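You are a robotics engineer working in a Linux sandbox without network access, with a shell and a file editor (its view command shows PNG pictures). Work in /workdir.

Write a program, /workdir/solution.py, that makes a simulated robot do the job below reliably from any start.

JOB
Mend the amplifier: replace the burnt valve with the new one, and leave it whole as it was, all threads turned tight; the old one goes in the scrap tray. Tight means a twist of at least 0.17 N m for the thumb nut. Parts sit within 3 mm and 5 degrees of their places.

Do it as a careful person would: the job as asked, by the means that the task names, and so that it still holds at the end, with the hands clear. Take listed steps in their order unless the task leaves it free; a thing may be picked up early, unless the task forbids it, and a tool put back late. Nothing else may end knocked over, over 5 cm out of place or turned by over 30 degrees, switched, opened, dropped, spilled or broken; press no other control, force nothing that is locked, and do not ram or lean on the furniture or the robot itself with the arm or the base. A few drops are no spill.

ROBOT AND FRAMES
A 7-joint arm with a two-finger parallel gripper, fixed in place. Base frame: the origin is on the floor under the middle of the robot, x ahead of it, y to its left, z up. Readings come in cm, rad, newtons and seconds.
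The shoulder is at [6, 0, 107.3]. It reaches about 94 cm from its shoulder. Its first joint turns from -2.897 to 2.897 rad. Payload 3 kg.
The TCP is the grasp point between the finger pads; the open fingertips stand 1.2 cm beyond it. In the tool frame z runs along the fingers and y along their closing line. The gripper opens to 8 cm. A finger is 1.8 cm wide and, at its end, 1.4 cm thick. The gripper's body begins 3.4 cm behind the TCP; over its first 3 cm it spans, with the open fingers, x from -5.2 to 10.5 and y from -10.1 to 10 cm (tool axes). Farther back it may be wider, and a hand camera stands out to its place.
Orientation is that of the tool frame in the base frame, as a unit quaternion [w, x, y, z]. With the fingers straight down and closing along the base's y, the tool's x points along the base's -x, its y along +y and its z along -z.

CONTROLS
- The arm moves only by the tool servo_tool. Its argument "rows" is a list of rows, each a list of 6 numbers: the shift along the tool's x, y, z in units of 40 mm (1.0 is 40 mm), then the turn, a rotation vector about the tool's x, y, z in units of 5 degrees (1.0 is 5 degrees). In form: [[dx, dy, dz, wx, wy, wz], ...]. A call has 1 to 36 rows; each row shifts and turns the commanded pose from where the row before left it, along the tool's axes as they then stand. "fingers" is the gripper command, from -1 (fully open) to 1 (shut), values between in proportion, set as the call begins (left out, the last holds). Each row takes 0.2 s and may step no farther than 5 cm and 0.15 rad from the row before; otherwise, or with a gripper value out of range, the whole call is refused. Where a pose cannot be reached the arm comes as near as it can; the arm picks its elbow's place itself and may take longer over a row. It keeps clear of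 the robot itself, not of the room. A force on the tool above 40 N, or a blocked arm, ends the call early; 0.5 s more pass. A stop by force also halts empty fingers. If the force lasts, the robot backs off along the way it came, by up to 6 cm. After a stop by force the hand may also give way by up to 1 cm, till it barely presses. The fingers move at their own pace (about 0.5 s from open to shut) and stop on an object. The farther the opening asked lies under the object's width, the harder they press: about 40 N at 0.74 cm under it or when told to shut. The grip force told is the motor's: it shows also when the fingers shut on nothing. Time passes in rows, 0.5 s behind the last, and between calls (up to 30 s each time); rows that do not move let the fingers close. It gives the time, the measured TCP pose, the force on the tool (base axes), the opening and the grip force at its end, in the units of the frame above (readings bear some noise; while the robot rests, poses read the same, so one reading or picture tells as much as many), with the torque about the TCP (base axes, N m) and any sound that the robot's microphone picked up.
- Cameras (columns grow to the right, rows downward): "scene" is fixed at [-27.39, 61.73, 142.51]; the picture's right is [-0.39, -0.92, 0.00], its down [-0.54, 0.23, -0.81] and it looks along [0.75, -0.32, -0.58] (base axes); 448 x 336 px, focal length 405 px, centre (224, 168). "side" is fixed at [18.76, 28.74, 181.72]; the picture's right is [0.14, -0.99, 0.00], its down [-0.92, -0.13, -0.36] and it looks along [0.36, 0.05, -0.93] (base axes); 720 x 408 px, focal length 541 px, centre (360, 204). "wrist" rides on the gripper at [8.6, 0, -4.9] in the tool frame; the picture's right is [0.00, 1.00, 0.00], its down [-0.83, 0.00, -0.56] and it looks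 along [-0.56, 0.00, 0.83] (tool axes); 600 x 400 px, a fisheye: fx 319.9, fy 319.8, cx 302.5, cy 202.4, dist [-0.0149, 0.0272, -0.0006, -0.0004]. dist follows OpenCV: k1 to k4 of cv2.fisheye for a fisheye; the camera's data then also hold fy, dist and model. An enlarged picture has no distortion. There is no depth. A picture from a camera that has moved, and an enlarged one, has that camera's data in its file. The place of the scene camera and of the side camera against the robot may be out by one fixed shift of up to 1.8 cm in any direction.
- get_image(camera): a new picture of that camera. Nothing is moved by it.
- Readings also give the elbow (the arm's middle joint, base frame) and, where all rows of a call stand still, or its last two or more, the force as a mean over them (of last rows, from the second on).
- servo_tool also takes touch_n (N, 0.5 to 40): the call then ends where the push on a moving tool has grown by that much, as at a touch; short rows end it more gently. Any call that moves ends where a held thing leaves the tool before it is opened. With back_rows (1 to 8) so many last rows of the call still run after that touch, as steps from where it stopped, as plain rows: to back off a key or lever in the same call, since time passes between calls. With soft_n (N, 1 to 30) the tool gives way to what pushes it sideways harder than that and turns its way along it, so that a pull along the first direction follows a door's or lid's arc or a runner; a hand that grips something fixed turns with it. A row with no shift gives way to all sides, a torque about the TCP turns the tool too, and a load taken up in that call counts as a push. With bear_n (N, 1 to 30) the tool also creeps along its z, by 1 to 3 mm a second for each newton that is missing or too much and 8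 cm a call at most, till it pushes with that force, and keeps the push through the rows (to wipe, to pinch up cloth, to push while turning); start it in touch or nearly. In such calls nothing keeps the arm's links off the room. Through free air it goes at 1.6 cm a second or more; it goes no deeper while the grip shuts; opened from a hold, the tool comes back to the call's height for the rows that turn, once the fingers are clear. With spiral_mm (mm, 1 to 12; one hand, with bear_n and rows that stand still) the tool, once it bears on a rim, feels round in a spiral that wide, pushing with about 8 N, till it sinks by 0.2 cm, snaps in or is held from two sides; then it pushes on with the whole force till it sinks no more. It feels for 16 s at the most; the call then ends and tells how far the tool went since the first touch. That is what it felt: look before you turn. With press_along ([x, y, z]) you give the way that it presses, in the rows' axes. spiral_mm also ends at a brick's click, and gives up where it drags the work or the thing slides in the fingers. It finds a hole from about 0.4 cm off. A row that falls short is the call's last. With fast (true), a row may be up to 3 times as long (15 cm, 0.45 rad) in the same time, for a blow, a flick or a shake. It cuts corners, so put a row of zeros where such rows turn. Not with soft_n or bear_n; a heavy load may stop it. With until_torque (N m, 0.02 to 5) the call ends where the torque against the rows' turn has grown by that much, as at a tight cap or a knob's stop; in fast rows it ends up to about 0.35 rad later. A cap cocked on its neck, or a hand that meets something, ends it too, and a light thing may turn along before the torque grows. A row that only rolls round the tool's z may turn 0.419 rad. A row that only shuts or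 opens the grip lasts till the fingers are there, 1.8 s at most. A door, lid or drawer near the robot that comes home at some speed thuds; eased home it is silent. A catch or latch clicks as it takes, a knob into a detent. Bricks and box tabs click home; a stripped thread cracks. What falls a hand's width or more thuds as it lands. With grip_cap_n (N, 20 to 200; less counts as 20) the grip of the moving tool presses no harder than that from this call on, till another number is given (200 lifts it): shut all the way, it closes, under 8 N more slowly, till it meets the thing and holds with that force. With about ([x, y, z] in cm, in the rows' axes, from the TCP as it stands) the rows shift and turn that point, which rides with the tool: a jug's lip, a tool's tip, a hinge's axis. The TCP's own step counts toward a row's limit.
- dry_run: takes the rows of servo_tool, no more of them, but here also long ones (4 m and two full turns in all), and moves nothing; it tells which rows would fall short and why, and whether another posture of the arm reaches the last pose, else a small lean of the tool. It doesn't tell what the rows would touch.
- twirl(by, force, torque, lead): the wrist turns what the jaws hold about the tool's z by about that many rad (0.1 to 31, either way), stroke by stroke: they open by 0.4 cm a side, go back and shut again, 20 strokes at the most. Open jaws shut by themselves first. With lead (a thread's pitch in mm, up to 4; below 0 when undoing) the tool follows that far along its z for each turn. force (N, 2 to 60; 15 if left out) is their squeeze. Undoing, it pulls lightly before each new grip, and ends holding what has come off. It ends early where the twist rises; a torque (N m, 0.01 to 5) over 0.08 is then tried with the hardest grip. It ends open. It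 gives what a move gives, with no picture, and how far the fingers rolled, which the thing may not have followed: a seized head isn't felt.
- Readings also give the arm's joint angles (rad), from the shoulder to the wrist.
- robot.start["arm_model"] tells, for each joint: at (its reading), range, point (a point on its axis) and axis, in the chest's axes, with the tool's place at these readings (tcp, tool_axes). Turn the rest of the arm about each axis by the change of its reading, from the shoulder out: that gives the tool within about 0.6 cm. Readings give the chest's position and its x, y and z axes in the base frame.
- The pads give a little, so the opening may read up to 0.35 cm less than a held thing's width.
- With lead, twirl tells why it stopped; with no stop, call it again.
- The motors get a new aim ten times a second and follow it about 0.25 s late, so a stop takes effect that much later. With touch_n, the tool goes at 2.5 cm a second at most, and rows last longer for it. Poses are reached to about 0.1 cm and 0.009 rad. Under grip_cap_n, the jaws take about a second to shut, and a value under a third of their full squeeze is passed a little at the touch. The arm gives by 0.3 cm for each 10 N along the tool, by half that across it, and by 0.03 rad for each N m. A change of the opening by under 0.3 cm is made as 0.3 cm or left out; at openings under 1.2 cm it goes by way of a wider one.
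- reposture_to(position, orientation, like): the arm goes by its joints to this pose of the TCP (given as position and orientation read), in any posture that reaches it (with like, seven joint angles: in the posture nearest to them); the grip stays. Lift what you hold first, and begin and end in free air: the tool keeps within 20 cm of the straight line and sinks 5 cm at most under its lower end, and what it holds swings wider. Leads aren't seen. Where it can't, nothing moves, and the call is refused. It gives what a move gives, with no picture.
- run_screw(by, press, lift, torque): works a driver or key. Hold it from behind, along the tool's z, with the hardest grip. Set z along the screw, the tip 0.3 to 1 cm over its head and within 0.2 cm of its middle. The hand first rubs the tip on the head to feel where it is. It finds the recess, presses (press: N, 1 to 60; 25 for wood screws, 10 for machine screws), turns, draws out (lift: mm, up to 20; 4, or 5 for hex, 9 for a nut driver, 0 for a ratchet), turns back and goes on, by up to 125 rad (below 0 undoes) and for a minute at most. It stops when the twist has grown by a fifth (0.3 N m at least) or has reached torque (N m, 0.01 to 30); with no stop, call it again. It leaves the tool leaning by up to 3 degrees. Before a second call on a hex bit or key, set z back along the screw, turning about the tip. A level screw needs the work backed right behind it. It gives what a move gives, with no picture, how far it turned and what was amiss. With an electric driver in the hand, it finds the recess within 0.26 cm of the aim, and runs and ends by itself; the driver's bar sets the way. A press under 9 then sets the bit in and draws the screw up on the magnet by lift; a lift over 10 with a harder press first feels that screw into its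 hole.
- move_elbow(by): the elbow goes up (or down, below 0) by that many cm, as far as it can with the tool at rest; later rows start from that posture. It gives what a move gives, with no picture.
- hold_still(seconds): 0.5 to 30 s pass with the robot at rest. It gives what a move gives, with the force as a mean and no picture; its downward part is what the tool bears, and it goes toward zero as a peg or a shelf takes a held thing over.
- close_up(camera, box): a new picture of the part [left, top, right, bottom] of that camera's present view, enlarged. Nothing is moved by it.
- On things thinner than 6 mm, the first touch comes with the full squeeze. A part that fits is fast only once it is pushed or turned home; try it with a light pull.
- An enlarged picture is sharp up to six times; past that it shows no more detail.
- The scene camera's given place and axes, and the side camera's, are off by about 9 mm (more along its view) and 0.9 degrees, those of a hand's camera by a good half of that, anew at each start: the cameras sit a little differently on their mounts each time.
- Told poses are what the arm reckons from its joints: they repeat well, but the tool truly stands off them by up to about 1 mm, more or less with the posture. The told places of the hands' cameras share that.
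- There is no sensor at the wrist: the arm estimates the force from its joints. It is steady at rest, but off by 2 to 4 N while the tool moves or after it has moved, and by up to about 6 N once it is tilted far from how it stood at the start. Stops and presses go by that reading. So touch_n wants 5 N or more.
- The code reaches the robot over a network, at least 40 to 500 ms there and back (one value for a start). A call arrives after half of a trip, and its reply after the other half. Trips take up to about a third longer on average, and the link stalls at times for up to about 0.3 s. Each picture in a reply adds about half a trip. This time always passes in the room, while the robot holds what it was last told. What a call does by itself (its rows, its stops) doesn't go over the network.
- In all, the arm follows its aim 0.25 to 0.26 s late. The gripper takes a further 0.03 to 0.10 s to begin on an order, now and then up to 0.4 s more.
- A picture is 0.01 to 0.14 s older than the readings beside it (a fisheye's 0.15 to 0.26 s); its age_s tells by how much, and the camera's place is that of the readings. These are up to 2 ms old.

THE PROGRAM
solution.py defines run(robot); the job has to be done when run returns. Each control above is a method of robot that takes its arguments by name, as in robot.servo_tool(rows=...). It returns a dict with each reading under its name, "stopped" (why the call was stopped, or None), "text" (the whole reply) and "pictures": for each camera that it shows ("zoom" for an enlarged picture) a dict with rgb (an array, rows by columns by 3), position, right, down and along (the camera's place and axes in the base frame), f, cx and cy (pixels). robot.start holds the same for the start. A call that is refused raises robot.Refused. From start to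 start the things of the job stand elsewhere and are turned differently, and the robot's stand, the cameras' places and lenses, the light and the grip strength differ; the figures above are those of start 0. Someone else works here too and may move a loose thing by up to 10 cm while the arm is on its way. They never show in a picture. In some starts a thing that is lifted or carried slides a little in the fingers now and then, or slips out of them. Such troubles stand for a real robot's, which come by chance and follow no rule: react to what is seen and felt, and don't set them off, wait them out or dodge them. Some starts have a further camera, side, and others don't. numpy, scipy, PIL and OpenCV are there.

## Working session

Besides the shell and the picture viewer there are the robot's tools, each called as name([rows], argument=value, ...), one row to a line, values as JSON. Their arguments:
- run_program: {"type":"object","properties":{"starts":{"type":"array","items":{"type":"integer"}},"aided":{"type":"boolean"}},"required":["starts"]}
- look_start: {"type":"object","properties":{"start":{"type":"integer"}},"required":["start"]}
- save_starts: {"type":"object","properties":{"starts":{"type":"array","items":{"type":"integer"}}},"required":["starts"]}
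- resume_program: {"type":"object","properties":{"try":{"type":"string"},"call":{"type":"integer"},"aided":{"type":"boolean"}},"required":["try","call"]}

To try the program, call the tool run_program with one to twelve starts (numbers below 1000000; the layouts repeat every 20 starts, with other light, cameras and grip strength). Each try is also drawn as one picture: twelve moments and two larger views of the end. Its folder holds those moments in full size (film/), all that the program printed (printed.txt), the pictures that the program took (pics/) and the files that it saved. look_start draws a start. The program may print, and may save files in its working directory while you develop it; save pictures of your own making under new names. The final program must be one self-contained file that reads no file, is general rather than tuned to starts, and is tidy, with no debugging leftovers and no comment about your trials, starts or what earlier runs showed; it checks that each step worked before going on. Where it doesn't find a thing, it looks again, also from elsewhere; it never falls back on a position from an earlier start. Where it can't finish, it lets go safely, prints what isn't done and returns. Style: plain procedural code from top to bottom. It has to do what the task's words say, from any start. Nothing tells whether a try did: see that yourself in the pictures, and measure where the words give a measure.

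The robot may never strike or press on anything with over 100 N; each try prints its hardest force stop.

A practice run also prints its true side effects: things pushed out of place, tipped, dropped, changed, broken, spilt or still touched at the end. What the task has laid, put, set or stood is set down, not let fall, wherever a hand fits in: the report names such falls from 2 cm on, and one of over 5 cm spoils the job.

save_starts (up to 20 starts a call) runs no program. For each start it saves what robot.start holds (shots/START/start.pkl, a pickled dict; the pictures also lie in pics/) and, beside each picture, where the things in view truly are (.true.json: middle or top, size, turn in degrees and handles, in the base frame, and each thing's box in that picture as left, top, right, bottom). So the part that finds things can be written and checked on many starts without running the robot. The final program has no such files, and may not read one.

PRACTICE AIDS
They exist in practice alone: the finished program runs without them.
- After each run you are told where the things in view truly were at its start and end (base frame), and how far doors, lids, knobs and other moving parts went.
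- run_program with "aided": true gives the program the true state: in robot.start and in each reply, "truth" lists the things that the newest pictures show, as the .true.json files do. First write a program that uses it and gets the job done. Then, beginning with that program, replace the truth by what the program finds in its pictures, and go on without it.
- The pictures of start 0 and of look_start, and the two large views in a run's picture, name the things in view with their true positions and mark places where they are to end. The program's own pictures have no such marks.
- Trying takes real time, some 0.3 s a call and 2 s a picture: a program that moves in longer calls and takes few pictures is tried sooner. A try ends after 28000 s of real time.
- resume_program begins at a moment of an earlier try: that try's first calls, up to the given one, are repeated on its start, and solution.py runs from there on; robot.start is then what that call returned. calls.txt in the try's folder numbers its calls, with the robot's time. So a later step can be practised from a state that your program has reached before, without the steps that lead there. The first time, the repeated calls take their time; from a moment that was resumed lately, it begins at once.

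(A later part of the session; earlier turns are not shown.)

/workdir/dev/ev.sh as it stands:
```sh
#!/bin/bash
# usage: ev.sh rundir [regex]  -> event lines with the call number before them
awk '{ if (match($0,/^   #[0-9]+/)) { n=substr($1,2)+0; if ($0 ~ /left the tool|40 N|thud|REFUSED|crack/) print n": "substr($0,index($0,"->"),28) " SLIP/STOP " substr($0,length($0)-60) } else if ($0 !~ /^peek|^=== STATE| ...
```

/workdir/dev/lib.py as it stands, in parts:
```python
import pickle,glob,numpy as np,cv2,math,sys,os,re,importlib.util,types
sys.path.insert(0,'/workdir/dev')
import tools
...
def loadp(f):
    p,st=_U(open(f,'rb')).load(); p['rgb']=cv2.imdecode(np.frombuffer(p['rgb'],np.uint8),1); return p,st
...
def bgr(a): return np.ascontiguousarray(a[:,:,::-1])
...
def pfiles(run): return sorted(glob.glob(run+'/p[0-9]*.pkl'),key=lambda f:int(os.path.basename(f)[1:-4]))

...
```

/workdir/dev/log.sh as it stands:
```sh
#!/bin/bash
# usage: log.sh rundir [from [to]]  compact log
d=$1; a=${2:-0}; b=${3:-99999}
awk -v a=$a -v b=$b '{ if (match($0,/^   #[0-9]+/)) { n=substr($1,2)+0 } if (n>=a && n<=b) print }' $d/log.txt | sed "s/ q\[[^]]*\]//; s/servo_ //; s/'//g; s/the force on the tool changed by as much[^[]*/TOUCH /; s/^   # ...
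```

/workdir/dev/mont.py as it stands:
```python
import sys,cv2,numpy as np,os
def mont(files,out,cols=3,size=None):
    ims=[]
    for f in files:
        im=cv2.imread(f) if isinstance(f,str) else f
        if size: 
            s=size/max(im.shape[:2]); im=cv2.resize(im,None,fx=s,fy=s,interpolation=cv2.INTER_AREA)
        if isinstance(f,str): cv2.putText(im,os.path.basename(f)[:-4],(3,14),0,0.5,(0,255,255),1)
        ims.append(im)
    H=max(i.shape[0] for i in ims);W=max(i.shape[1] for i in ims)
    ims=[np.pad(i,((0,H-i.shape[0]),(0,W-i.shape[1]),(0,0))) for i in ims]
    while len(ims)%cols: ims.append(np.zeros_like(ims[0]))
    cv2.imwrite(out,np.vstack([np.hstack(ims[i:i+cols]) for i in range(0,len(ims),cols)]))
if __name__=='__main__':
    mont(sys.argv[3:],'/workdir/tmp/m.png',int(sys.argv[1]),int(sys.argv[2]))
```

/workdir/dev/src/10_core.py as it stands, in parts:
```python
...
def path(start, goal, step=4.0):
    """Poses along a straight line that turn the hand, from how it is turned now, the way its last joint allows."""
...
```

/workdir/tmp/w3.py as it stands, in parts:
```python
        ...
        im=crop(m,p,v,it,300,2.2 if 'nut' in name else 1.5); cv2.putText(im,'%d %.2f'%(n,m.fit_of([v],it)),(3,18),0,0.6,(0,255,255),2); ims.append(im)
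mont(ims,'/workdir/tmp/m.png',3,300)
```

run_program(starts=[1,3,4,7,8,11,12,16,17,19], aided=true)

```text
start 1: the program ran to its end; ended at 1790 s after 671 calls; force stops 1, the hardest at 40 N; side effects: none; picture: runs/034_start1/film.png
truly, at the start (base frame, cm): retainer bar middle [32.7, -46.2, 88.4], turned -135.0 degrees; valve middle [35.3, -43.6, 83.2], turned -135.0 degrees; valve middle [36.6, -25.4, 75.5], turned -147.0 degrees; thumb nut middle [39.2, -39.7, 89.5], turned -135.0 degrees; thumb nut middle [26.2, -52.7, 89.5], turned -135.0 degrees; burnt valve middle [30.2, -48.7, 83.2], turned -135.0 degrees; scrap tray top [13.6, -63.9, 74.4], turned -135.0 degrees; valve amplifier middle [35.1, -48.5, 82.1], turned -135.0 degrees
truly, at the end (base frame, cm): retainer bar middle [32.8, -46.1, 88.4], turned -135.0 degrees; valve middle [35.3, -43.6, 83.2], turned -135.0 degrees; valve middle [30.2, -48.7, 83.2], turned -136.0 degrees; thumb nut middle [39.2, -39.6, 89.5], turned -75.0 degrees; thumb nut middle [26.2, -52.6, 89.5], turned 167.0 degrees; burnt valve middle [12.8, -65.5, 75.9], turned -152.0 degrees; scrap tray top [13.2, -64.6, 74.4], turned -138.0 degrees; valve amplifier middle [35.1, -48.5, 82.1], turned -135.0 degrees; amplifier leaflet middle [59.6, -59.1, 87.3], turned -135.0 degrees; valve holder middle [47.6, -25.7, 75.1], turned -135.0 degrees; scrap tray middle [13.2, -64.6, 75.5], turned -138.0 degrees
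sabotage new valve
the new valve slipped out of the fingers; trying again
the new valve slipped out of the fingers; trying again
the new valve slipped out of the fingers; trying again
sabotage bar
the bar slipped out of the fingers; trying again
the bar is not between the fingers; trying again
the bar is not between the fingers; trying again
sabotage bar
the bar slipped out of the fingers; trying again

start 3: the program ran to its end; ended at 1680 s after 642 calls; force stops 0; side effects: none; picture: runs/034_start3/film.png
truly, at the start (base frame, cm): retainer bar middle [56.8, 29.2, 88.4], turned -45.0 degrees; valve middle [54.2, 31.7, 83.2], turned -45.0 degrees; valve middle [38.5, 52.5, 75.5], turned -93.0 degrees; thumb nut middle [50.3, 35.7, 89.5], turned -45.0 degrees; thumb nut middle [63.3, 22.7, 89.5], turned -45.0 degrees; burnt valve middle [59.3, 26.7, 83.2], turned -45.0 degrees; scrap tray top [74.5, 10.1, 74.4], turned -45.0 degrees; valve holder middle [36.3, 44.1, 75.1], turned -45.0 degrees
truly, at the end (base frame, cm): retainer bar middle [56.8, 29.2, 88.4], turned -45.0 degrees; valve middle [54.2, 31.7, 83.2], turned -45.0 degrees; valve middle [59.3, 26.6, 83.2], turned 89.0 degrees; thumb nut middle [50.2, 35.7, 89.5], turned 93.0 degrees; thumb nut middle [63.2, 22.7, 89.5], turned 108.0 degrees; burnt valve middle [74.6, 10.3, 75.9], turned 147.0 degrees; scrap tray top [74.5, 10.1, 74.4], turned -45.0 degrees; valve amplifier middle [59.1, 31.5, 82.1], turned -45.0 degrees; amplifier leaflet middle [83.8, 41.2, 87.3], turned -52.0 degrees; scrap tray middle [74.5, 10.1, 75.5], turned -45.0 degrees; valve holder middle [36.3, 44.1, 75.1], turned -45.0 degrees
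the right nut slipped out of the fingers; trying again
sabotage bar
the bar slipped out of the fingers; trying again
sabotage bar
the bar slipped out of the fingers; trying again
sabotage new valve
the new valve slipped out of the fingers; trying again
sabotage new valve
the new valve slipped out of the fingers; trying again

start 4: the program ran to its end; ended at 878 s after 317 calls; force stops 0; side effects: none; picture: runs/034_start4/film.png
truly, at the start (base frame, cm): retainer bar middle [49.7, 29.2, 88.4], turned -45.0 degrees; valve middle [47.2, 31.7, 83.2], turned -45.0 degrees; valve middle [33.6, 47.6, 75.5], turned 55.0 degrees; thumb nut middle [43.2, 35.7, 89.5], turned -45.0 degrees; thumb nut middle [56.2, 22.7, 89.5], turned -45.0 degrees; burnt valve middle [52.3, 26.7, 83.2], turned -45.0 degrees; scrap tray top [67.4, 10.1, 74.4], turned -45.0 degrees; valve amplifier middle [52.0, 31.5, 82.1], turned -45.0 degrees; scrap tray middle [67.4, 10.1, 75.5], turned -45.0 degrees
truly, at the end (base frame, cm): retainer bar middle [65.0, 11.7, 76.9], turned 3.0 degrees; valve middle [47.2, 31.7, 83.2], turned -45.0 degrees; valve middle [29.1, 44.0, 79.3], turned 86.0 degrees; thumb nut middle [26.4, 59.5, 74.6], turned 61.0 degrees; thumb nut middle [51.7, 8.7, 74.6], turned -54.0 degrees; burnt valve middle [52.2, 26.7, 83.2], turned -45.0 degrees; scrap tray top [67.4, 10.2, 74.4], turned -45.0 degrees; scrap tray middle [67.4, 10.2, 75.5], turned -45.0 degrees; valve amplifier middle [52.0, 31.5, 82.1], turned -45.0 degrees; amplifier leaflet middle [72.7, 43.4, 87.3], turned -52.0 degrees
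sabotage right nut
the right nut slipped out of the fingers; trying again
sabotage bar
the bar slipped out of the fingers; trying again
the bar is not between the fingers; trying again
the bar is not between the fingers; trying again
the bar is not between the fingers; trying again
the bar is not between the fingers; trying again
the bar is not between the fingers; trying again
not done: take_bar_off the bar is not between the fingers

start 7: the program ran to its end; ended at 1342 s after 549 calls; force stops 0; side effects: none; picture: runs/034_start7/film.png
truly, at the start (base frame, cm): retainer bar middle [39.8, -60.3, 88.4], turned -135.0 degrees; valve middle [42.4, -57.8, 83.2], turned -135.0 degrees; valve middle [53.4, -39.2, 75.5], turned 72.0 degrees; thumb nut middle [46.3, -53.8, 89.5], turned -135.0 degrees; thumb nut middle [33.3, -66.8, 89.5], turned -135.0 degrees; burnt valve middle [37.3, -62.9, 83.2], turned -135.0 degrees; scrap tray top [20.7, -78.0, 74.4], turned -135.0 degrees; valve amplifier middle [42.1, -62.6, 82.1], turned -135.0 degrees; valve holder middle [55.4, -34.0, 75.1], turned -150.0 degrees
truly, at the end (base frame, cm): retainer bar middle [45.2, -60.1, 80.8], turned -128.0 degrees; valve middle [42.4, -57.8, 83.2], turned -135.0 degrees; valve middle [55.4, -33.9, 79.3], turned -34.0 degrees; thumb nut middle [41.2, -42.1, 74.6], turned 4.0 degrees; thumb nut middle [21.3, -61.8, 74.6], turned -171.0 degrees; burnt valve middle [37.3, -62.8, 83.2], turned -135.0 degrees; scrap tray top [20.7, -78.0, 74.4], turned -135.0 degrees; scrap tray middle [20.7, -78.0, 75.5], turned -135.0 degrees; valve amplifier middle [42.1, -62.6, 82.1], turned -135.0 degrees; amplifier leaflet middle [54.8, -85.9, 87.3], turned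 -148.0 degrees
sabotage left nut
the left nut slipped out of the fingers; trying again
sabotage left nut
the left nut slipped out of the fingers; trying again
sabotage bar
the bar slipped out of the fingers; trying again
the bar was not found; trying again
the bar was not found; trying again
the bar was not found; trying again
the bar was not found; trying again
the bar was not found; trying again
not done: take_bar_off the bar was not found

start 8: the program ran to its end; ended at 1664 s after 658 calls; force stops 0; side effects: none; picture: runs/034_start8/film.png
truly, at the start (base frame, cm): retainer bar middle [67.4, 18.6, 88.4], turned -45.0 degrees; valve middle [64.8, 21.1, 83.2], turned -45.0 degrees; valve middle [57.8, 36.9, 75.5], turned -169.0 degrees; thumb nut middle [60.9, 25.1, 89.5], turned -45.0 degrees; thumb nut middle [73.9, 12.1, 89.5], turned -45.0 degrees; burnt valve middle [69.9, 16.1, 83.2], turned -45.0 degrees; scrap tray top [85.1, -0.5, 74.4], turned -45.0 degrees; knurled bushing middle [24.3, 48.1, 74.4], turned -45.0 degrees; knurled bushing middle [20.6, 44.4, 74.4], turned -45.0 degrees; knurled bushing middle [20.6, 51.8, 74.4], turned -45.0 degrees; knurled bushing middle [17.0, 48.1, 74.4], turned -45.0 degrees; bone nut middle [13.6, 54.7, 75.1], turned 45.0 degrees; valve holder middle [46.9, 33.4, 75.1], turned -45.0 degrees
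truly, at the end (base frame, cm): retainer bar middle [67.4, 18.5, 88.4], turned -45.0 degrees; valve middle [64.8, 21.1, 83.2], turned -45.0 degrees; valve middle [69.8, 16.0, 83.2], turned -136.0 degrees; thumb nut middle [60.8, 25.1, 89.5], turned -40.0 degrees; thumb nut middle [73.8, 12.0, 89.5], turned -44.0 degrees; burnt valve middle [84.7, -0.1, 75.9], turned 132.0 degrees; scrap tray top [85.1, -0.5, 74.4], turned -45.0 degrees; valve amplifier middle [69.6, 20.9, 82.1], turned -45.0 degrees; scrap tray middle [85.1, -0.5, 75.5], turned -45.0 degrees; amplifier leaflet middle [82.7, 46.6, 87.3], turned -25.0 degrees; valve holder middle [46.8, 33.5, 75.1], turned -45.0 degrees
sabotage new valve
the new valve slipped out of the fingers; trying again
sabotage new valve
the new valve slipped out of the fingers; trying again
sabotage bar
the bar slipped out of the fingers; trying again
sabotage left nut
the left nut slipped out of the fingers; trying again
the left nut does not show in its place; trying again
the left nut does not show in its place; trying again
the left nut does not show in its place; trying again
the left nut does not show in its place; trying again
the left nut does not show in its place; trying again
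the left nut does not show in its place; trying again
not done: check_whole the left nut does not show in its place

start 11: the program ran to its end; ended at 763 s after 292 calls; force stops 0; side effects: none; picture: runs/034_start11/film.png
truly, at the start (base frame, cm): retainer bar middle [56.8, 22.1, 88.4], turned -45.0 degrees; valve middle [54.2, 24.7, 83.2], turned -45.0 degrees; valve middle [38.0, 48.0, 75.5], turned -58.0 degrees; thumb nut middle [50.3, 28.6, 89.5], turned -45.0 degrees; thumb nut middle [63.3, 15.6, 89.5], turned -45.0 degrees; burnt valve middle [59.3, 19.6, 83.2], turned -45.0 degrees; scrap tray top [74.5, 3.0, 74.4], turned -45.0 degrees
truly, at the end (base frame, cm): retainer bar middle [56.8, 22.1, 88.4], turned -45.0 degrees; valve middle [54.2, 24.7, 83.2], turned -45.0 degrees; valve middle [42.7, 44.9, 79.3], turned 162.0 degrees; thumb nut middle [33.4, 32.9, 74.6], turned 81.0 degrees; thumb nut middle [60.5, 9.3, 74.6], turned -87.0 degrees; burnt valve middle [59.3, 19.6, 83.2], turned -45.0 degrees; scrap tray top [74.5, 3.0, 74.4], turned -45.0 degrees; valve amplifier middle [59.1, 24.4, 82.1], turned -45.0 degrees; scrap tray middle [74.5, 3.0, 75.5], turned -45.0 degrees; amplifier leaflet middle [76.8, 40.0, 87.3], turned -48.0 degrees; valve holder middle [42.6, 45.0, 75.1], turned -71.0 degrees
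sabotage new valve
the new valve slipped out of the fingers; trying again
sabotage left nut
the left nut slipped out of the fingers; trying again
sabotage right nut
the right nut slipped out of the fingers; trying again
the arm fell short of a pose; trying again
the arm fell short of a pose; trying again
the arm fell short of a pose; trying again
the arm fell short of a pose; trying again
the arm fell short of a pose; trying again
not done: take_nut_off the arm fell short of a pose

start 12: the program ran to its end; ended at 1259 s after 455 calls; force stops 1, the hardest at 40 N; side effects: burnt valve was dropped, not set down; picture: runs/034_start12/film.png
truly, at the start (base frame, cm): retainer bar middle [63.9, 43.3, 88.4], turned -45.0 degrees; valve middle [61.3, 45.9, 83.2], turned -45.0 degrees; valve middle [40.8, 62.2, 75.5], turned 21.0 degrees; thumb nut middle [57.3, 49.9, 89.5], turned -45.0 degrees; thumb nut middle [70.4, 36.8, 89.5], turned -45.0 degrees; burnt valve middle [66.4, 40.8, 83.2], turned -45.0 degrees; scrap tray top [81.5, 24.3, 74.4], turned -45.0 degrees
truly, at the end (base frame, cm): 
sabotage new valve
the new valve slipped out of the fingers; trying again
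sabotage right nut
the right nut slipped out of the fingers; trying again
sabotage bar
the bar slipped out of the fingers; trying again
the bar is not between the fingers; trying again
sabotage old valve
the old valve slipped out of the fingers; trying again
the old valve cannot be got at; trying again
the old valve cannot be got at; trying again
the old valve cannot be got at; trying again
the old valve cannot be got at; trying again
the old valve cannot be got at; trying again
not done: scrap_old_valve the old valve cannot be got at

start 16: the program ran to its end; ended at 1526 s after 577 calls; force stops 0; side effects: none; picture: runs/034_start16/film.png
truly, at the start (base frame, cm): retainer bar middle [56.8, 43.3, 88.4], turned -45.0 degrees; valve middle [54.2, 45.9, 83.2], turned -45.0 degrees; valve middle [47.0, 60.3, 75.5], turned -12.0 degrees; thumb nut middle [50.3, 49.9, 89.5], turned -45.0 degrees; thumb nut middle [63.3, 36.8, 89.5], turned -45.0 degrees; burnt valve middle [59.3, 40.8, 83.2], turned -45.0 degrees; scrap tray top [74.5, 24.3, 74.4], turned -45.0 degrees
truly, at the end (base frame, cm): retainer bar middle [56.8, 43.3, 88.4], turned -45.0 degrees; valve middle [54.2, 45.9, 83.2], turned -45.0 degrees; valve middle [59.3, 40.8, 83.2], turned -136.0 degrees; thumb nut middle [50.2, 49.8, 89.5], turned 92.0 degrees; thumb nut middle [63.2, 36.8, 89.5], turned -122.0 degrees; burnt valve middle [74.5, 24.4, 75.9], turned 119.0 degrees; scrap tray top [74.5, 24.3, 74.4], turned -45.0 degrees; valve amplifier middle [59.1, 45.7, 82.1], turned -45.0 degrees; scrap tray middle [74.5, 24.3, 75.5], turned -45.0 degrees; amplifier leaflet middle [71.8, 71.8, 87.3], turned -46.0 degrees; valve holder middle [36.3, 58.2, 75.1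], turned -45.0 degrees
sabotage new valve
the new valve slipped out of the fingers; trying again
sabotage left nut
the left nut slipped out of the fingers; trying again
sabotage left nut
the left nut slipped out of the fingers; trying again
sabotage right nut
the right nut slipped out of the fingers; trying again

start 17: the program ran to its end; ended at 1059 s after 338 calls; force stops 0; side effects: burnt valve was dropped, not set down; picture: runs/034_start17/film.png
truly, at the start (base frame, cm): retainer bar middle [60.3, 39.8, 88.4], turned -45.0 degrees; valve middle [57.8, 42.3, 83.2], turned -45.0 degrees; valve middle [37.9, 47.2, 75.5], turned -120.0 degrees; thumb nut middle [53.8, 46.3, 89.5], turned -45.0 degrees; thumb nut middle [66.8, 33.3, 89.5], turned -45.0 degrees; burnt valve middle [62.9, 37.3, 83.2], turned -45.0 degrees; scrap tray top [78.0, 20.7, 74.4], turned -45.0 degrees
truly, at the end (base frame, cm): retainer bar middle [85.0, 10.7, 74.5], turned -135.0 degrees; valve middle [57.8, 42.3, 83.2], turned -45.0 degrees; valve middle [39.8, 54.7, 79.3], turned -84.0 degrees; thumb nut middle [37.0, 70.3, 74.6], turned 129.0 degrees; thumb nut middle [61.7, 21.3, 74.6], turned -63.0 degrees; burnt valve middle [67.2, 41.1, 81.1], turned 30.0 degrees; scrap tray top [78.0, 20.7, 74.4], turned -45.0 degrees; valve amplifier middle [62.6, 42.1, 82.1], turned -45.0 degrees; scrap tray middle [78.0, 20.7, 75.5], turned -45.0 degrees; amplifier leaflet middle [74.9, 70.2, 87.3], turned -44.0 degrees; valve holder middle [39.8, 54.7, 75.1], turned -45.0 degrees
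sabotage left nut
the left nut slipped out of the fingers; trying again
sabotage old valve
the old valve slipped out of the fingers; trying again
the old valve cannot be got at; trying again
the old valve cannot be got at; trying again
the old valve cannot be got at; trying again
the old valve cannot be got at; trying again
the old valve cannot be got at; trying again
not done: scrap_old_valve the old valve cannot be got at

start 19: the program ran to its end; ended at 1094 s after 460 calls; force stops 1, the hardest at 40 N; side effects: none; picture: runs/034_start19/film.png
truly, at the start (base frame, cm): retainer bar middle [25.7, -67.4, 88.4], turned -135.0 degrees; valve middle [28.2, -64.8, 83.2], turned -135.0 degrees; valve middle [41.7, -55.2, 75.5], turned 123.0 degrees; thumb nut middle [32.2, -60.9, 89.5], turned -135.0 degrees; thumb nut middle [19.2, -73.9, 89.5], turned -135.0 degrees; burnt valve middle [23.1, -69.9, 83.2], turned -135.0 degrees; scrap tray top [6.6, -85.1, 74.4], turned -135.0 degrees
truly, at the end (base frame, cm): retainer bar middle [25.1, -50.3, 74.5], turned 177.0 degrees; valve middle [28.2, -64.8, 83.2], turned -135.0 degrees; valve middle [23.1, -69.9, 83.2], turned 179.0 degrees; thumb nut middle [56.1, -44.2, 74.6], turned 0.0 degrees; thumb nut middle [7.3, -68.8, 74.6], turned 180.0 degrees; burnt valve middle [6.6, -84.7, 75.9], turned 41.0 degrees; scrap tray top [6.6, -85.1, 74.4], turned -135.0 degrees; valve holder middle [40.5, -46.9, 75.1], turned -135.0 degrees; valve amplifier middle [28.0, -69.7, 82.1], turned -135.0 degrees; knurled bushing middle [55.2, -24.3, 74.4], turned -135.0 degrees; knurled bushing middle [51.5, -20.6, 74.4], turned -135.0 degrees; knurled bushing middle [58.8, -20.6, 74.4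], turned -135.0 degrees; knurled bushing middle [55.2, -17.0, 74.4], turned -135.0 degrees; amplifier leaflet middle [47.2, -90.8, 87.3], turned -151.0 degrees
the new valve slipped out of the fingers; trying again
sabotage new valve
the new valve slipped out of the fingers; trying again
sabotage bar
the bar slipped out of the fingers; trying again
the bar is not between the fingers; trying again
the bar is not between the fingers; trying again
the bar is not between the fingers; trying again
the bar is not between the fingers; trying again
the bar is not between the fingers; trying again
not done: put_bar_on the bar is not between the fingers
```

```bash
cd /workdir; for s in 4 19 1; do echo "--- $s"; W=150 dev/ev.sh runs/034_start$s 'bar|SABO|SLIP' | grep -v "step" | head -22; done
```

```text
--- 4
187: !!! SABOTAGE right nut [12.8 -9.1 8.7]
237: park bar [38. -1.1 1.4] 0 90
238: !!! SABOTAGE bar [15.1 -0.4 16.7]
239: -> [15.05, -0.41, 16.57] F[1 SLIP/STOP 0.3, -0.22, 2.14, 0.1, 0.71, 0.42] thud [follow<travel<park]
240: !!! mishap the bar slipped out of the fingers
245: search bar [24.1 -2.8 0.5] [54. -0.] 0.84 T[24. -2. 2.7] 52 t14
251: sight bar [24.03 -2.01 2.83] [51.9 9.3] 0.78 0.7 T[24. -2. 2.7] 52 t14
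255: still there bar 0.83 0.64
257: !!! mishap the bar is not between the fingers
265: sight bar [23.99 -1.95 2.79] [51.9 9.2] 0.81 0.72 T[24. -2. 2.7] 52 t14
269: still there bar 0.83 0.63
271: !!! mishap the bar is not between the fingers
280: sight bar [23.99 -1.98 2.78] [51.9 9.1] 0.81 0.73 T[24. -2. 2.7] 52 t14
284: still there bar 0.83 0.64
286: !!! mishap the bar is not between the fingers
295: sight bar [24.01 -1.93 2.78] [51.9 9.4] 0.81 0.73 T[24. -2. 2.7] 52 t14
299: still there bar 0.83 0.64
301: !!! mishap the bar is not between the fingers
309: sight bar [23.97 -1.95 2.71] [51.9 9.3] 0.81 0.74 T[24. -2. 2.7] 52 t14
313: still there bar 0.83 0.63
315: !!! mishap the bar is not between the fingers
--- 19
68: -> [-18.43, 2.39, 4.75] F[1. SLIP/STOP commanded pose is now the measured one [follow<rise<pick_up]
94: !!! SABOTAGE new valve [-39.8 5. 6.7]
216: park bar [ -2.1 -15. 1.4] 0 -90
227: sight bar [ -2.06 -14.98 0.5 ] [180.1 -0. ] 0.86 0.77 T[ -1.9 -14.9 0.5] 0 t0
295: sight bar [ -2.05 -14.93 0.5 ] [180.2 -0. ] 0.84 0.75 T[ -1.9 -14.9 0.5] 0 t0
299: still there bar 0.89 0.86
303: !!! SABOTAGE bar [-0.5 -3.3 18.7]
304: -> [-0.51, -3.34, 18.73] F[0 SLIP/STOP 2, 1.71, -0.01, 0.91, -2.08] thud [follow<travel<lower_onto]
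305: !!! mishap the bar slipped out of the fingers
310: search bar [-0.5 -3.4 6. ] [181. -0.] 0.76 T[-0.4 -3.3 6.1] 0 t0
316: sight bar [-0.45 -3.4 6. ] [180.4 -0. ] 0.77 0.67 T[-0.4 -3.3 6.1] 0 t0
316: nudge bar [-3. -0. 0.] [-3. -0. 0.] [ 0. 0.5 -0.87]
319: still there bar 0.76 0.88
333: sight bar [-3.22 -3.37 6. ] [180.3 -0. ] 0.8 0.69 T[-3.1 -3.4 6.1] 0 t0
337: still there bar 0.83 0.87
339: -> [-12.57, -3.76, 7.74] F[1 SLIP/STOP readings are from after the stop); the c [fingers<grip<grip]
339: !!! mishap the bar is not between the fingers
348: sight bar [-3.07 -3.32 6. ] [171.8 -0. ] 0.84 0.75 T[-3. -3.3 6.1] -7 t0
348: nudge bar [-2. -0. 0.] [-2. 0.3 0. ] [-0.13 0.48 -0.87]
351: still there bar 0.88 0.87
365: sight bar [-4.48 -3.13 6. ] [172.1 -0. ] 0.83 0.74 T[-4.4 -3.1 6.1] -7 t0
369: still there bar 0.5 0.8
--- 1
68: !!! SABOTAGE new valve [-28.9 -8.3 5.2]
192: park bar [38. 0. 1.4] 0 -90
205: sight bar [38.04 -0.05 0.5 ] [269.9 -0. ] 0.89 0.8 T[38. -0. 0.5] -90 t0
255: -> [-24.95, -3.97, 11.06] F[ SLIP/STOP commanded pose is now the measured one [follow<rise<pick_up]
300: -> [-18.09, -3.1, 13.75] F[1 SLIP/STOP pose is now the measured one [follow<travel<plug_new_valve]
433: sight bar [38.05 -0.08 0.5 ] [270. -0.] 0.89 0.78 T[38. -0. 0.5] -90 t0
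438: still there bar 0.89 0.88
442: !!! SABOTAGE bar [33.5 -0.1 5.3]
444: !!! mishap the bar slipped out of the fingers
449: search bar [33.2 -0.1 0.5] [266. -0.] 0.88 T[33.3 -0. 0.5] -93 t0
455: sight bar [ 3.324e+01 -3.000e-02 5.000e-01] [266.4 -0. ] 0.87 0.77 T[33.3 -0. 0.5] -93 t0
459: still there bar 1.0 0.88
462: -> [33.08, -3.0, 1.6] F[0.3, SLIP/STOP readings are from after the stop); the c [fingers<grip<grip]
462: !!! mishap the bar is not between the fingers
470: sight bar [ 3.35e+01 -2.00e-02 5.00e-01] [266.2 -0. ] 0.87 0.77 T[33.4 -0. 0.5] -94 t0
474: still there bar 0.9 0.87
476: !!! mishap the bar is not between the fingers
484: sight bar [ 3.368e+01 -2.000e-02 5.000e-01] [266.5 -0. ] 0.87 0.79 T[33.7 0. 0.5] -93 t0
488: still there bar 0.44 0.85
491: park bar [38. 7.5 1.4] 0 -90
502: sight bar [38.08 -1.88 0.5 ] [270. -0.] 0.89 0.79 T[38.1 -1.9 0.5] -90 t0
506: still there bar 0.89 0.88
```

```bash
cd /workdir; echo 7; W=150 dev/ev.sh runs/034_start7 'bar|SABO|SLIP' | grep -v "step" | head -14; echo 11;  W=150 dev/ev.sh runs/034_start11 | tail -22 | head -12; echo 12; W=150 dev/ev.sh runs/034_start12 'bar|old|SABO|SLIP' | grep -v "step" | head -24; echo 17; W=150 dev/ev.sh runs/034_start17 'old|SABO|SLIP' | grep -v "step" | head -8
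```

```text
7
167: !!! SABOTAGE left nut [-13.6 0.5 18.8]
168: -> [-13.6, 0.51, 18.79] F[-1 SLIP/STOP 55, 0.34, 1.7, -0.22, 0.93, -3.57] thud [follow<travel<park]
188: !!! SABOTAGE left nut [-13.6 0.4 9.1]
247: park bar [-36.1 7. 1.4] 0 90
249: !!! SABOTAGE bar [-4.5 0.8 18.7]
251: !!! mishap the bar slipped out of the fingers
256: search bar [-5.9 4. 9.6] [184. 20.] 0.51 T[-4. 3.7 6.8] 7 t90
262: sight bar [-3.92 4.28 6.46] [1.864e+02 1.000e-01] 0.46 0.43 T[-4. 3.7 6.8] 7 t90
268: sight bar [-4.5 4.37 6. ] [186.3 -0. ] 0.41 0.38 T[-4. 3.7 6.8] 7 t90
272: search bar [-4.1 3.6 6. ] [186. -0.] 0.4 T[-4. 3.7 6.8] 7 t90
278: sight bar [-4.32 2.92 6. ] [186.6 -0. ] 0.41 0.38 T[-4. 3.7 6.8] 7 t90
281: search bar [-9.2 -6.4 6. ] [292. -0.] 0.22 T[-4. 3.7 6.8] 7 t90
284: search bar [12.9 10.5 2.1] [256. 8.] 0.19 T[-4. 3.7 6.8] 7 t90
287: search bar [0.8 5. 8.3] [ 5. 48.] 0.42 T[-4. 3.7 6.8] 7 t90
11
221: sight left nut [-17.37 -5.01 0.65] [45. 90.] 0.89 0.77 T[-17.3 -5.2 0.5] 126 t0
226: still there left nut 0.92 0.87
229: park left nut [-24. -9. 1.6] -15 0
243: sight left nut [-24.02 -9.02 0.65] [45. 90.] 0.9 0.76 T[-24.1 -9. 0.5] 126 t0
243: === step take_nut_off (1,)
254: park right nut [ 14. -12. 1.5] 0 0
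256: !!! SABOTAGE right nut [11.7 -6.5 15.1]
257: -> [11.72, -6.45, 15.09] F[- SLIP/STOP 43, 2.29, 2.19, 0.48, 0.72, -2.42] thud [follow<travel<park]
258: !!! mishap the right nut slipped out of the fingers
260: === step take_nut_off (1,)
264: search right nut [11.9 -6.5 6.7] [-24. -0.] 0.74 T[11.7 -6.5 0.5] -41 t0
272: sight right nut [11.9 -6.36 0.65] [45. 90.] 0.85 0.7 T[11.7 -6.5 0.5] -41 t0
12
49: survey holder [-21.6 -2.9 1.1] 0.78
55: sight holder [-21.71 -2.93 1.1 ] [164.4 -0. ] 0.78 0.7 T[-21.5 -2.8 1. ] -15 t0
69: !!! SABOTAGE new valve [-37.7 -3. 5.3]
79: sight holder [-21.64 -2.88 1.1 ] [74.9 -0. ] 0.78 0.72 T[-21.5 -2.8 1. ] -15 t0
102: still there holder 0.62 0.87
181: !!! SABOTAGE right nut [13.1 -9.6 6.8]
281: park bar [-40. -8. 1.4] 0 -90
282: !!! SABOTAGE bar [-13.3 -2.6 18.7]
284: !!! mishap the bar slipped out of the fingers
289: search bar [-13.8 -0.9 6. ] [142. -0.] 0.75 T[-13.7 -0.8 6. ] -38 t180
295: sight bar [-13.76 -0.86 6. ] [141.9 -0. ] 0.81 0.71 T[-13.7 -0.8 6. ] -38 t180
300: still there bar 0.45 0.8
302: !!! mishap the bar is not between the fingers
310: sight bar [-13.77 -0.7 6. ] [133.1 -0. ] 0.83 0.73 T[-13.7 -0.7 6. ] -47 t180
315: still there bar 1.0 0.88
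318: park bar [-31.8 -12.8 1.7] 25 -90
329: sight bar [-39.91 -8.06 0.5 ] [150.1 -0. ] 0.81 0.7 T?
345: !!! SABOTAGE old valve [ 4.1 -0.1 21.4]
347: !!! mishap the old valve slipped out of the fingers
358: search old valve [-1.3 4.4 7.1] [-38. -0.] 0.88 T?
364: sight old valve [-1.23 4.28 7.07] [-39. -0.] 0.86 0.85 T?
364: nudge old valve [11. -0. 0.] [ 3.9 -3.2 0. ] [ 0. 0. -1.]
367: still there old valve 0.35 0.93
380: sight old valve [-1.19 3.24 7.07] [-39.3 -0. ] 0.9 0.92 T?
17
48: survey holder [-24.9 -4.2 1.1] 0.81
54: sight holder [-24.93 -4.15 1.1 ] [89.4 -0. ] 0.78 0.75 T[-25. -4.1 1.1] 0 t0
91: still there holder 0.7 0.76
148: !!! SABOTAGE left nut [-18.1 1.6 12.5]
259: !!! SABOTAGE old valve [10.7 -1.1 25. ]
260: -> [10.6, -1.12, 25.03] F[-1 SLIP/STOP 2.11, 0.33, 0.03, 0.33] thud [follow<travel<scrap_old_valve]
261: !!! mishap the old valve slipped out of the fingers
274: search old valve [3.6 6.2 7.1] [-16. -0.] 0.71 T[3.9 5.8 7.1] 75 t92
```

```bash
cd /workdir; W=170 dev/log.sh runs/034_start4 252 257; W=170 dev/log.sh runs/034_start19 336 340;  W=170 dev/log.sh runs/034_start19 370 373; W=170 dev/log.sh runs/034_start1 460 462; W=170 dev/log.sh runs/034_start1 475 477; W=170 dev/log.sh runs/034_start12 301 302; sed -n '/#272 /,/#280 /p' runs/034_start11/log.txt | cut -c1-200; W=150 dev/ev.sh runs/034_start12 | tail -22 | head -8
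```

```text
#252 764s {rows: 1,fingers: -0.1} -> [31.79,-7.26,17.5] F[2.7,1.5,-0.1] Mz-0.08 w4.53 g0 [fingers<reach_for<pick_up]
#253 767s {rows: 12} -> [24.39,-2.1,8.92] F[1.9,-1.1,0.1] Mz-0.07 w4.53 g0 [follow<travel<reach_for]
#254 769s hold_s {seconds: 0.5} -> [24.44,-2.16,8.92] F[-0.4,-0.6,-1.8] Mz-0.08 w4.53 g0 [rest<look<still_there]
#255 get_image {camera: wrist} [look<still_there<reach_for]
still there bar 0.83 0.64
#256 773s {rows: 16,touch_n: 6} -> [24.54,-2.08,4.41] F[2.1,0.4,1.3] Mz0.01 w4.53 g0 [follow<feel<reach_for]
#257 774s {rows: 1,fingers: 1.0} -> [24.55,-2.09,4.42] F[2.0,0.1,1.0] Mz0.01 w0.00 g24 [fingers<grip<grip]
!!! mishap the bar is not between the fingers
#336 887s hold_s {seconds: 0.5} -> [-12.68,-3.84,12.11] F[1.6,-1.0,0.4] Mz-0.10 w4.42 g0 [rest<look<still_there]
#337 get_image {camera: wrist} [look<still_there<reach_for]
still there bar 0.83 0.87
#338 891s {rows: 16,touch_n: 6} -> [-12.66,-3.8,7.53] F[-1.9,-0.9,1.6] Mz-0.28 w4.42 g0 [follow<feel<reach_for]
#339 892s {rows: 1,fingers: 1.0} -> [-12.57,-3.76,7.74] F[1.0,0.0,-0.1] Mz-0.15 w0.19 g0 stopped in row 1: the force on the tool passed its limit at 40 N (the readings ar
!!! mishap the bar is not between the fingers
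#340 894s {rows: 1,fingers: -0.12} -> [-12.59,-3.72,7.75] F[0.4,-0.7,-0.9] Mz-0.22 w4.54 g0 [fingers<get_clear]
#370 950s {rows: 15,touch_n: 6} -> [-13.95,-2.28,7.63] F[0.4,-1.5,1.3] Mz-0.38 w4.42 g0 [follow<feel<reach_for]
#371 951s {rows: 1,fingers: 1.0} -> [-13.94,-2.26,7.71] F[-0.8,0.0,2.0] Mz-0.23 w0.00 g29 [fingers<grip<grip]
!!! mishap the bar is not between the fingers
#372 952s {rows: 1,fingers: -0.12} -> [-14.03,-2.24,7.59] F[-0.8,-1.1,-0.3] Mz-0.35 w4.45 g0 [fingers<get_clear]
#373 954s {rows: 3} -> [-13.98,-2.28,10.59] F[0.8,0.5,0.0] Mz-0.27 w4.45 g0 [follow<get_clear]
=== step put_bar_on ()
#460 1157s {rows: 15,touch_n: 6} -> [33.09,-3.02,1.6] F[0.1,0.0,2.9] Mz-0.07 w4.46 g0 stopped in row 15: TOUCH [follow<feel<reach_for]
#461 1158s {rows: 1,touch_n: 6} -> [33.1,-3.01,1.6] F[0.3,1.0,5.8] Mz-0.07 w4.46 g0 [follow<feel<reach_for]
#462 1159s {rows: 1,fingers: 1.0} -> [33.08,-3.0,1.6] F[0.3,-0.6,1.7] Mz-0.01 w3.02 g0 stopped in row 1: the force on the tool passed its limit at 40 N (the readings are 
!!! mishap the bar is not between the fingers
#475 1180s {rows: 16,touch_n: 6} -> [33.14,-6.03,1.57] F[0.7,-0.9,4.0] Mz0.00 w4.51 g0 [follow<feel<reach_for]
#476 1186s {rows: 1,fingers: 1.0} -> [33.1,-6.02,1.6] F[0.9,1.1,6.3] Mz0.10 w2.62 g41 [fingers<grip<grip]
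!!! mishap the bar is not between the fingers
#477 1187s {rows: 1,fingers: -0.12} -> [33.09,-6.02,1.59] F[0.9,-0.7,1.2] Mz-0.05 w4.51 g0 [fingers<get_clear]
#301 806s {rows: 15,touch_n: 6} -> [-21.54,4.75,7.67] F[-0.3,0.4,0.0] Mz0.14 w4.51 g0 [follow<feel<reach_for]
#302 807s {rows: 1,fingers: 1.0} -> [-21.54,4.75,7.69] F[-0.3,0.4,0.1] Mz0.15 w0.00 g27 [fingers<grip<grip]
!!! mishap the bar is not between the fingers
   #272 get_image {'camera': 'wrist'} [look<look_from<look_at]
sight right nut [11.9  -6.36  0.65] [45. 90.] 0.85 0.7 T[11.7 -6.5  0.5] -41 t0
   #273 741s move_e {'by': 30} -> [13.56, -6.54, 15.14] F[-2.2, 2.1, 1.3] Mz0.07 w4.52 g0 q[-2.46, -0.37, 2.58, 2.13, 0.36, 0.76, -2.48]   [travel<look_from<look_at]
   #274 743s servo_ {'rows': 11} -> [9.5, -10.95, 10.96] F[-3.6, 2.0, 0.8] Mz-0.13 w4.52 g0 q[-2.59, -0.27, 2.85, 2.51, 0.69, 0.11, -3.63]   [follow<travel<look_from]
!!! mishap the arm fell short of a pose
   #275 744s servo_ {'rows': 1, 'fingers': -0.13} -> [9.5, -10.96, 10.95] F[-3.6, 2.0, 0.7] Mz-0.13 w4.52 g0 q[-2.59, -0.27, 2.85, 2.51, 0.69, 0.12, -3.63]   [fingers<get_clear]
   #276 746s servo_ {'rows': 3} -> [9.45, -10.96, 13.92] F[-2.3, 1.8, 3.3] Mz-0.14 w4.52 g0 q[-2.38, -0.19, 2.62, 2.54, 0.57, 0.18, -3.52]   [follow<get_clear]
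=== step take_nut_off (1,)
   #277 747s move_e {'by': 30} -> [9.45, -10.95, 13.91] F[-2.3, 1.9, 3.5] Mz-0.15 w4.52 g0 q[-2.38, -0.19, 2.62, 2.54, 0.57, 0.18, -3.52]   [travel<look_from<look_at]
   #278 748s servo_ {'rows': 2} -> [9.14, -11.34, 12.33] F[-4.7, 2.8, 0.3] Mz-0.06 w4.52 g0 q[-2.58, -0.22, 2.84, 2.55, 0.65, 0.1, -3.66]   [follow<travel<look_from]
!!! mishap the arm fell short of a pose
   #279 748s servo_ {'rows': 1, 'fingers': -0.13} -> [9.16, -11.33, 12.29] F[-5.1, 3.2, 1.1] Mz-0.09 w4.52 g0 q[-2.59, -0.22, 2.85, 2.55, 0.65, 0.1, -3.66]   [fingers<get_clear]
   #280 750s servo_ {'rows': 3} -> [9.2, -11.34, 15.34] F[-2.2, 0.9, -0.3] Mz-0.02 w4.52 g0 q[-2.37, -0.13, 2.6, 2.58, 0.44, 0.16, -3.5]   [follow<get_clear]
380: nudge old valve [ 7.4 -3.1 0. ] [ 1.1 -5.5 0. ] [ 0. 0. -1.]
383: still there old valve 0.78 0.97
387: -> [1.52, -0.43, 9.9] F[-0.5 SLIP/STOP gs are from after the stop); the [follow<nudge<take_anyhow]
396: sight old valve [-1.41 2.1 7.07] [-38.6 -0. ] 0.9 0.9 T?
396: !!! mishap the old valve cannot be got at
398: === step scrap_old_valve ()
404: sight tray [25.98 -0.98 1.5 ] [89.8 -0. ] 0.8 0.67 T?
410: sight old valve [-1.53 2.1 7.07] [-39.2 -0. ] 0.9 0.86 T?
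```

```bash
cd /workdir; python3 - <<'E'
import sys; sys.path.insert(0,'/workdir/dev')
from lib import *
ims=[]
for s,ns in ((4,(251,255)),(19,(316,337,369)),(7,(262,268)),(12,(364,380)),(17,(274,)),(1,(459,)),(8,(658,))):
    for f in pfiles('runs/034_start%d'%s):
        n=int(os.path.basename(f)[1:-4])
        if n in ns:
            p,st=loadp(f); im=bgr(p['rgb']); im=np.clip(im*(110/max(np.median(im),40)),0,255).astype(np.uint8); cv2.putText(im,'%d:%d'%(s,n),(3,28),0,1,(0,255,255),2); ims.append(im)
mont(ims,'/workdir/tmp/m.png',4,400)
E
```

```text
(no output)
```

View /workdir/tmp/m.png

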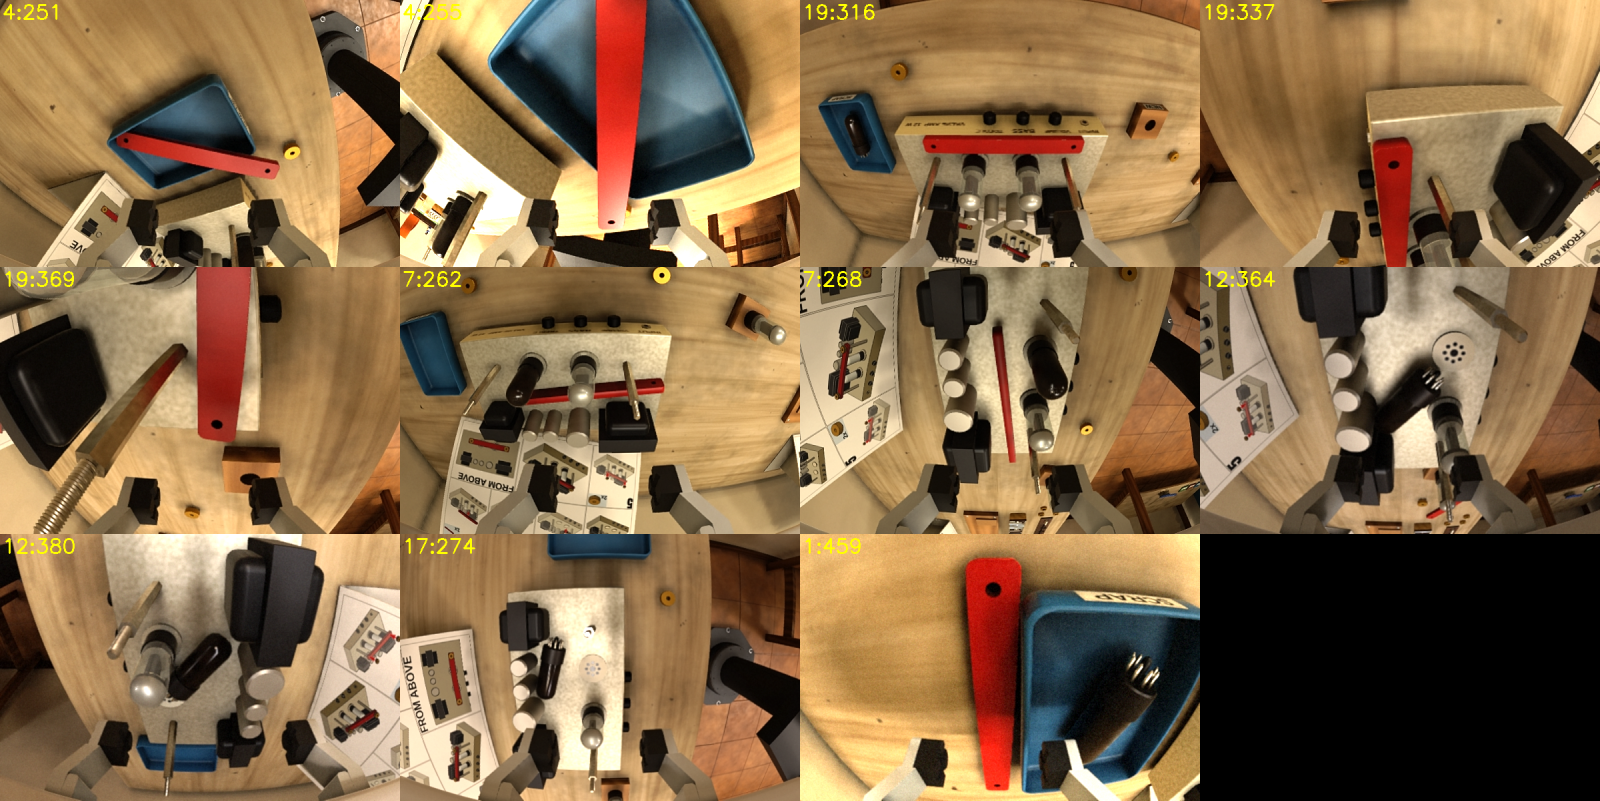

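```bash
cd /workdir; grep -E "^   #" runs/034_start11/log.txt | awk '{n=substr($1,2)+0} n>=243 && n<=273' | grep -E "servo|move_e|twirl" | sed 's/F\[.*g[0-9]* q/q/; s/servo_ //' | cut -c1-150; python3 - <<'E'
import sys; sys.path.insert(0,'/workdir/dev')
from lib import *
p,st=loadp(pfiles('runs/034_start11')[-1]); print((st['shoulder']-st['origin'])@st['axes'], st['joint_low'],st['joint_high'])
import glob
for r in sorted(glob.glob('runs/03[34]_start*')):
    q=np.array([eval(x) for x in re.findall(r' q(\[[^\]]*\])',open(r+'/log.txt').read())])
    p,st=loadp(pfiles(r)[-1])
    print(r[5:],((st['shoulder']-st['origin'])@st['axes']).round(),'max|q3| %.2f'%abs(q[:,2]).max(),'n>0.6',(abs(q[:,2])>0.6).sum(),'elbow calls',open(r+'/log.txt').read().count('move_e'),'min q2 %.2f'%q[10:,1].min())
E
```

```text
   #244 537s {'rows': 1, 'fingers': 0.0} -> [-22.41, -9.04, 9.05] q[-1.71, -0.19, 2.6, 2.62, 0.46, 0.39, -1.89]   [fingers<reach_for<unscrew]
   #245 538s move_e {'by': 30} -> [-22.41, -9.04, 9.04] q[-1.71, -0.19, 2.6, 2.62, 0.46, 0.39, -1.89]   [travel<reach_for<unscrew]
   #246 542s {'rows': 16} -> [9.16, 0.09, 20.91] q[-1.96, -0.48, 2.17, 2.0, 0.5, 0.92, -1.11]   [follow<travel<reach_for]
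   #247 546s {'rows': 16, 'touch_n': 6} -> [9.19, 0.1, 16.43] q[-2.01, -0.56, 2.23, 2.02, 0.59, 0.85, -1.17]   [follow<feel<reach_for]
   #248 609s twirl {'by': -31, 'force': 20, 'lead': -1.0} -> [9.22, -0.02, 16.78] q[-2.06, -0.52, 2.28, 2.03, 0.53, 0.83, -3.41]   [twirl<unscrew<take
   #249 613s {'rows': 17} -> [9.23, -0.02, 16.61] q[-1.8, -0.81, 1.94, 1.99, 0.91, 1.03, -1.35]   [follow<unscrew<take_nut_off]
   #250 676s twirl {'by': -31, 'force': 20, 'lead': -1.0} -> [9.2, 0.01, 16.84] q[-2.04, -0.53, 2.26, 2.02, 0.55, 0.84, -3.42]   [twirl<unscrew<take_n
   #251 680s {'rows': 17} -> [9.18, -0.03, 16.72] q[-1.79, -0.82, 1.93, 1.98, 0.92, 1.04, -1.36]   [follow<unscrew<take_nut_off]
   #252 714s twirl {'by': -31, 'force': 20, 'lead': -1.0} -> [9.2, 0.03, 17.35] q[-2.03, -0.52, 2.25, 2.02, 0.54, 0.85, -3.42] it has come off its thr
   #253 715s {'rows': 1, 'fingers': 1.0} -> [9.2, 0.02, 17.34] q[-2.03, -0.52, 2.25, 2.02, 0.54, 0.85, -3.42]   [fingers<grip<grip]
   #254 716s {'rows': 2} -> [9.2, -0.09, 19.34] q[-2.0, -0.49, 2.21, 2.02, 0.51, 0.88, -3.4]   [follow<rise<unscrew]
   #255 718s move_e {'by': 30} -> [9.23, -0.09, 19.36] q[-2.34, -0.35, 2.58, 2.04, 0.25, 0.82, -3.24]   [travel<park<lay_ready]
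   #256 721s {'rows': 9} -> [11.74, -6.46, 15.08] q[-2.12, -0.43, 2.29, 2.19, 0.48, 0.72, -2.42]   [follow<travel<park]
   #257 722s {'rows': 1, 'fingers': 0.23} -> [11.72, -6.45, 15.09] q[-2.12, -0.43, 2.29, 2.19, 0.48, 0.72, -2.42]  thud [follow<travel<park]
   #258 723s {'rows': 1, 'fingers': 1.0} -> [11.72, -6.45, 15.08] q[-2.12, -0.43, 2.29, 2.19, 0.48, 0.72, -2.42]   [follow<travel<park]
   #259 724s {'rows': 1, 'fingers': -0.12} -> [11.72, -6.45, 15.08] q[-2.12, -0.43, 2.29, 2.19, 0.48, 0.72, -2.42]   [fingers<get_clear]
   #260 725s {'rows': 3} -> [11.69, -6.45, 18.03] q[-2.07, -0.36, 2.22, 2.18, 0.41, 0.77, -2.37]   [follow<get_clear]
   #261 726s move_e {'by': 30} -> [11.76, -6.44, 18.15] q[-2.21, -0.31, 2.37, 2.19, 0.31, 0.75, -2.3]   [travel<look_from<look_down]
   #262 728s {'rows': 5} -> [5.3, -6.46, 26.57] q[-1.9, 0.09, 2.24, 2.36, -0.57, 0.77, -1.61]   [follow<travel<look_from]
   #265 731s move_e {'by': 30} -> [5.29, -6.45, 26.57] q[-1.9, 0.09, 2.24, 2.35, -0.56, 0.77, -1.61]   [travel<look_from<look_at]
   #266 733s {'rows': 6} -> [6.42, -9.74, 15.71] q[-2.06, -0.14, 2.28, 2.6, -0.35, 0.15, -2.31]   [follow<travel<look_from]
   #269 736s move_e {'by': 30} -> [6.38, -9.7, 15.74] q[-2.06, -0.14, 2.27, 2.6, -0.35, 0.16, -2.3]   [travel<look_from<look_at]
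   #270 738s {'rows': 7} -> [13.55, -6.53, 15.12] q[-2.3, -0.42, 2.41, 2.12, 0.48, 0.8, -2.56]   [follow<travel<look_from]
   #273 741s move_e {'by': 30} -> [13.56, -6.54, 15.14] q[-2.46, -0.37, 2.58, 2.13, 0.36, 0.76, -2.48]   [travel<look_from<look_at]
[-20.20544319 -51.62634229  33.22415763] [-2.86234 -1.72788 -2.86234  0.10472 -2.86234 -0.57596 -3.64774] [2.86234 1.72788 2.86234 3.03687 2.86234 3.12414 2.07694]
033_start0 [ -5. -62.  33.] max|q3| 1.01 n>0.6 31 elbow calls 12 min q2 0.18
033_start13 [ -5. -62.  33.] max|q3| 1.06 n>0.6 31 elbow calls 14 min q2 -0.04
033_start2 [-25. -57.  33.] max|q3| 1.37 n>0.6 60 elbow calls 18 min q2 0.03
034_start1 [-14. -52.  33.] max|q3| 1.27 n>0.6 93 elbow calls 35 min q2 -0.49
034_start11 [-20. -52.  33.] max|q3| 2.86 n>0.6 102 elbow calls 27 min q2 -0.82
034_start12 [-10. -72.  33.] max|q3| 1.01 n>0.6 35 elbow calls 13 min q2 0.32
034_start16 [ -5. -67.  33.] max|q3| 1.02 n>0.6 22 elbow calls 16 min q2 0.20
034_start17 [-10. -67.  33.] max|q3| 1.00 n>0.6 25 elbow calls 9 min q2 0.17
034_start19 [-34. -62.  33.] max|q3| 1.35 n>0.6 26 elbow calls 11 min q2 -0.02
034_start3 [-15. -57.  33.] max|q3| 1.08 n>0.6 68 elbow calls 28 min q2 -0.04
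034_start4 [-10. -52.  33.] max|q3| 1.21 n>0.6 26 elbow calls 15 min q2 -0.09
034_start7 [-19. -67.  33.] max|q3| 1.19 n>0.6 21 elbow calls 16 min q2 0.12
034_start8 [-30. -57.  33.] max|q3| 1.20 n>0.6 34 elbow calls 16 min q2 -0.01
```

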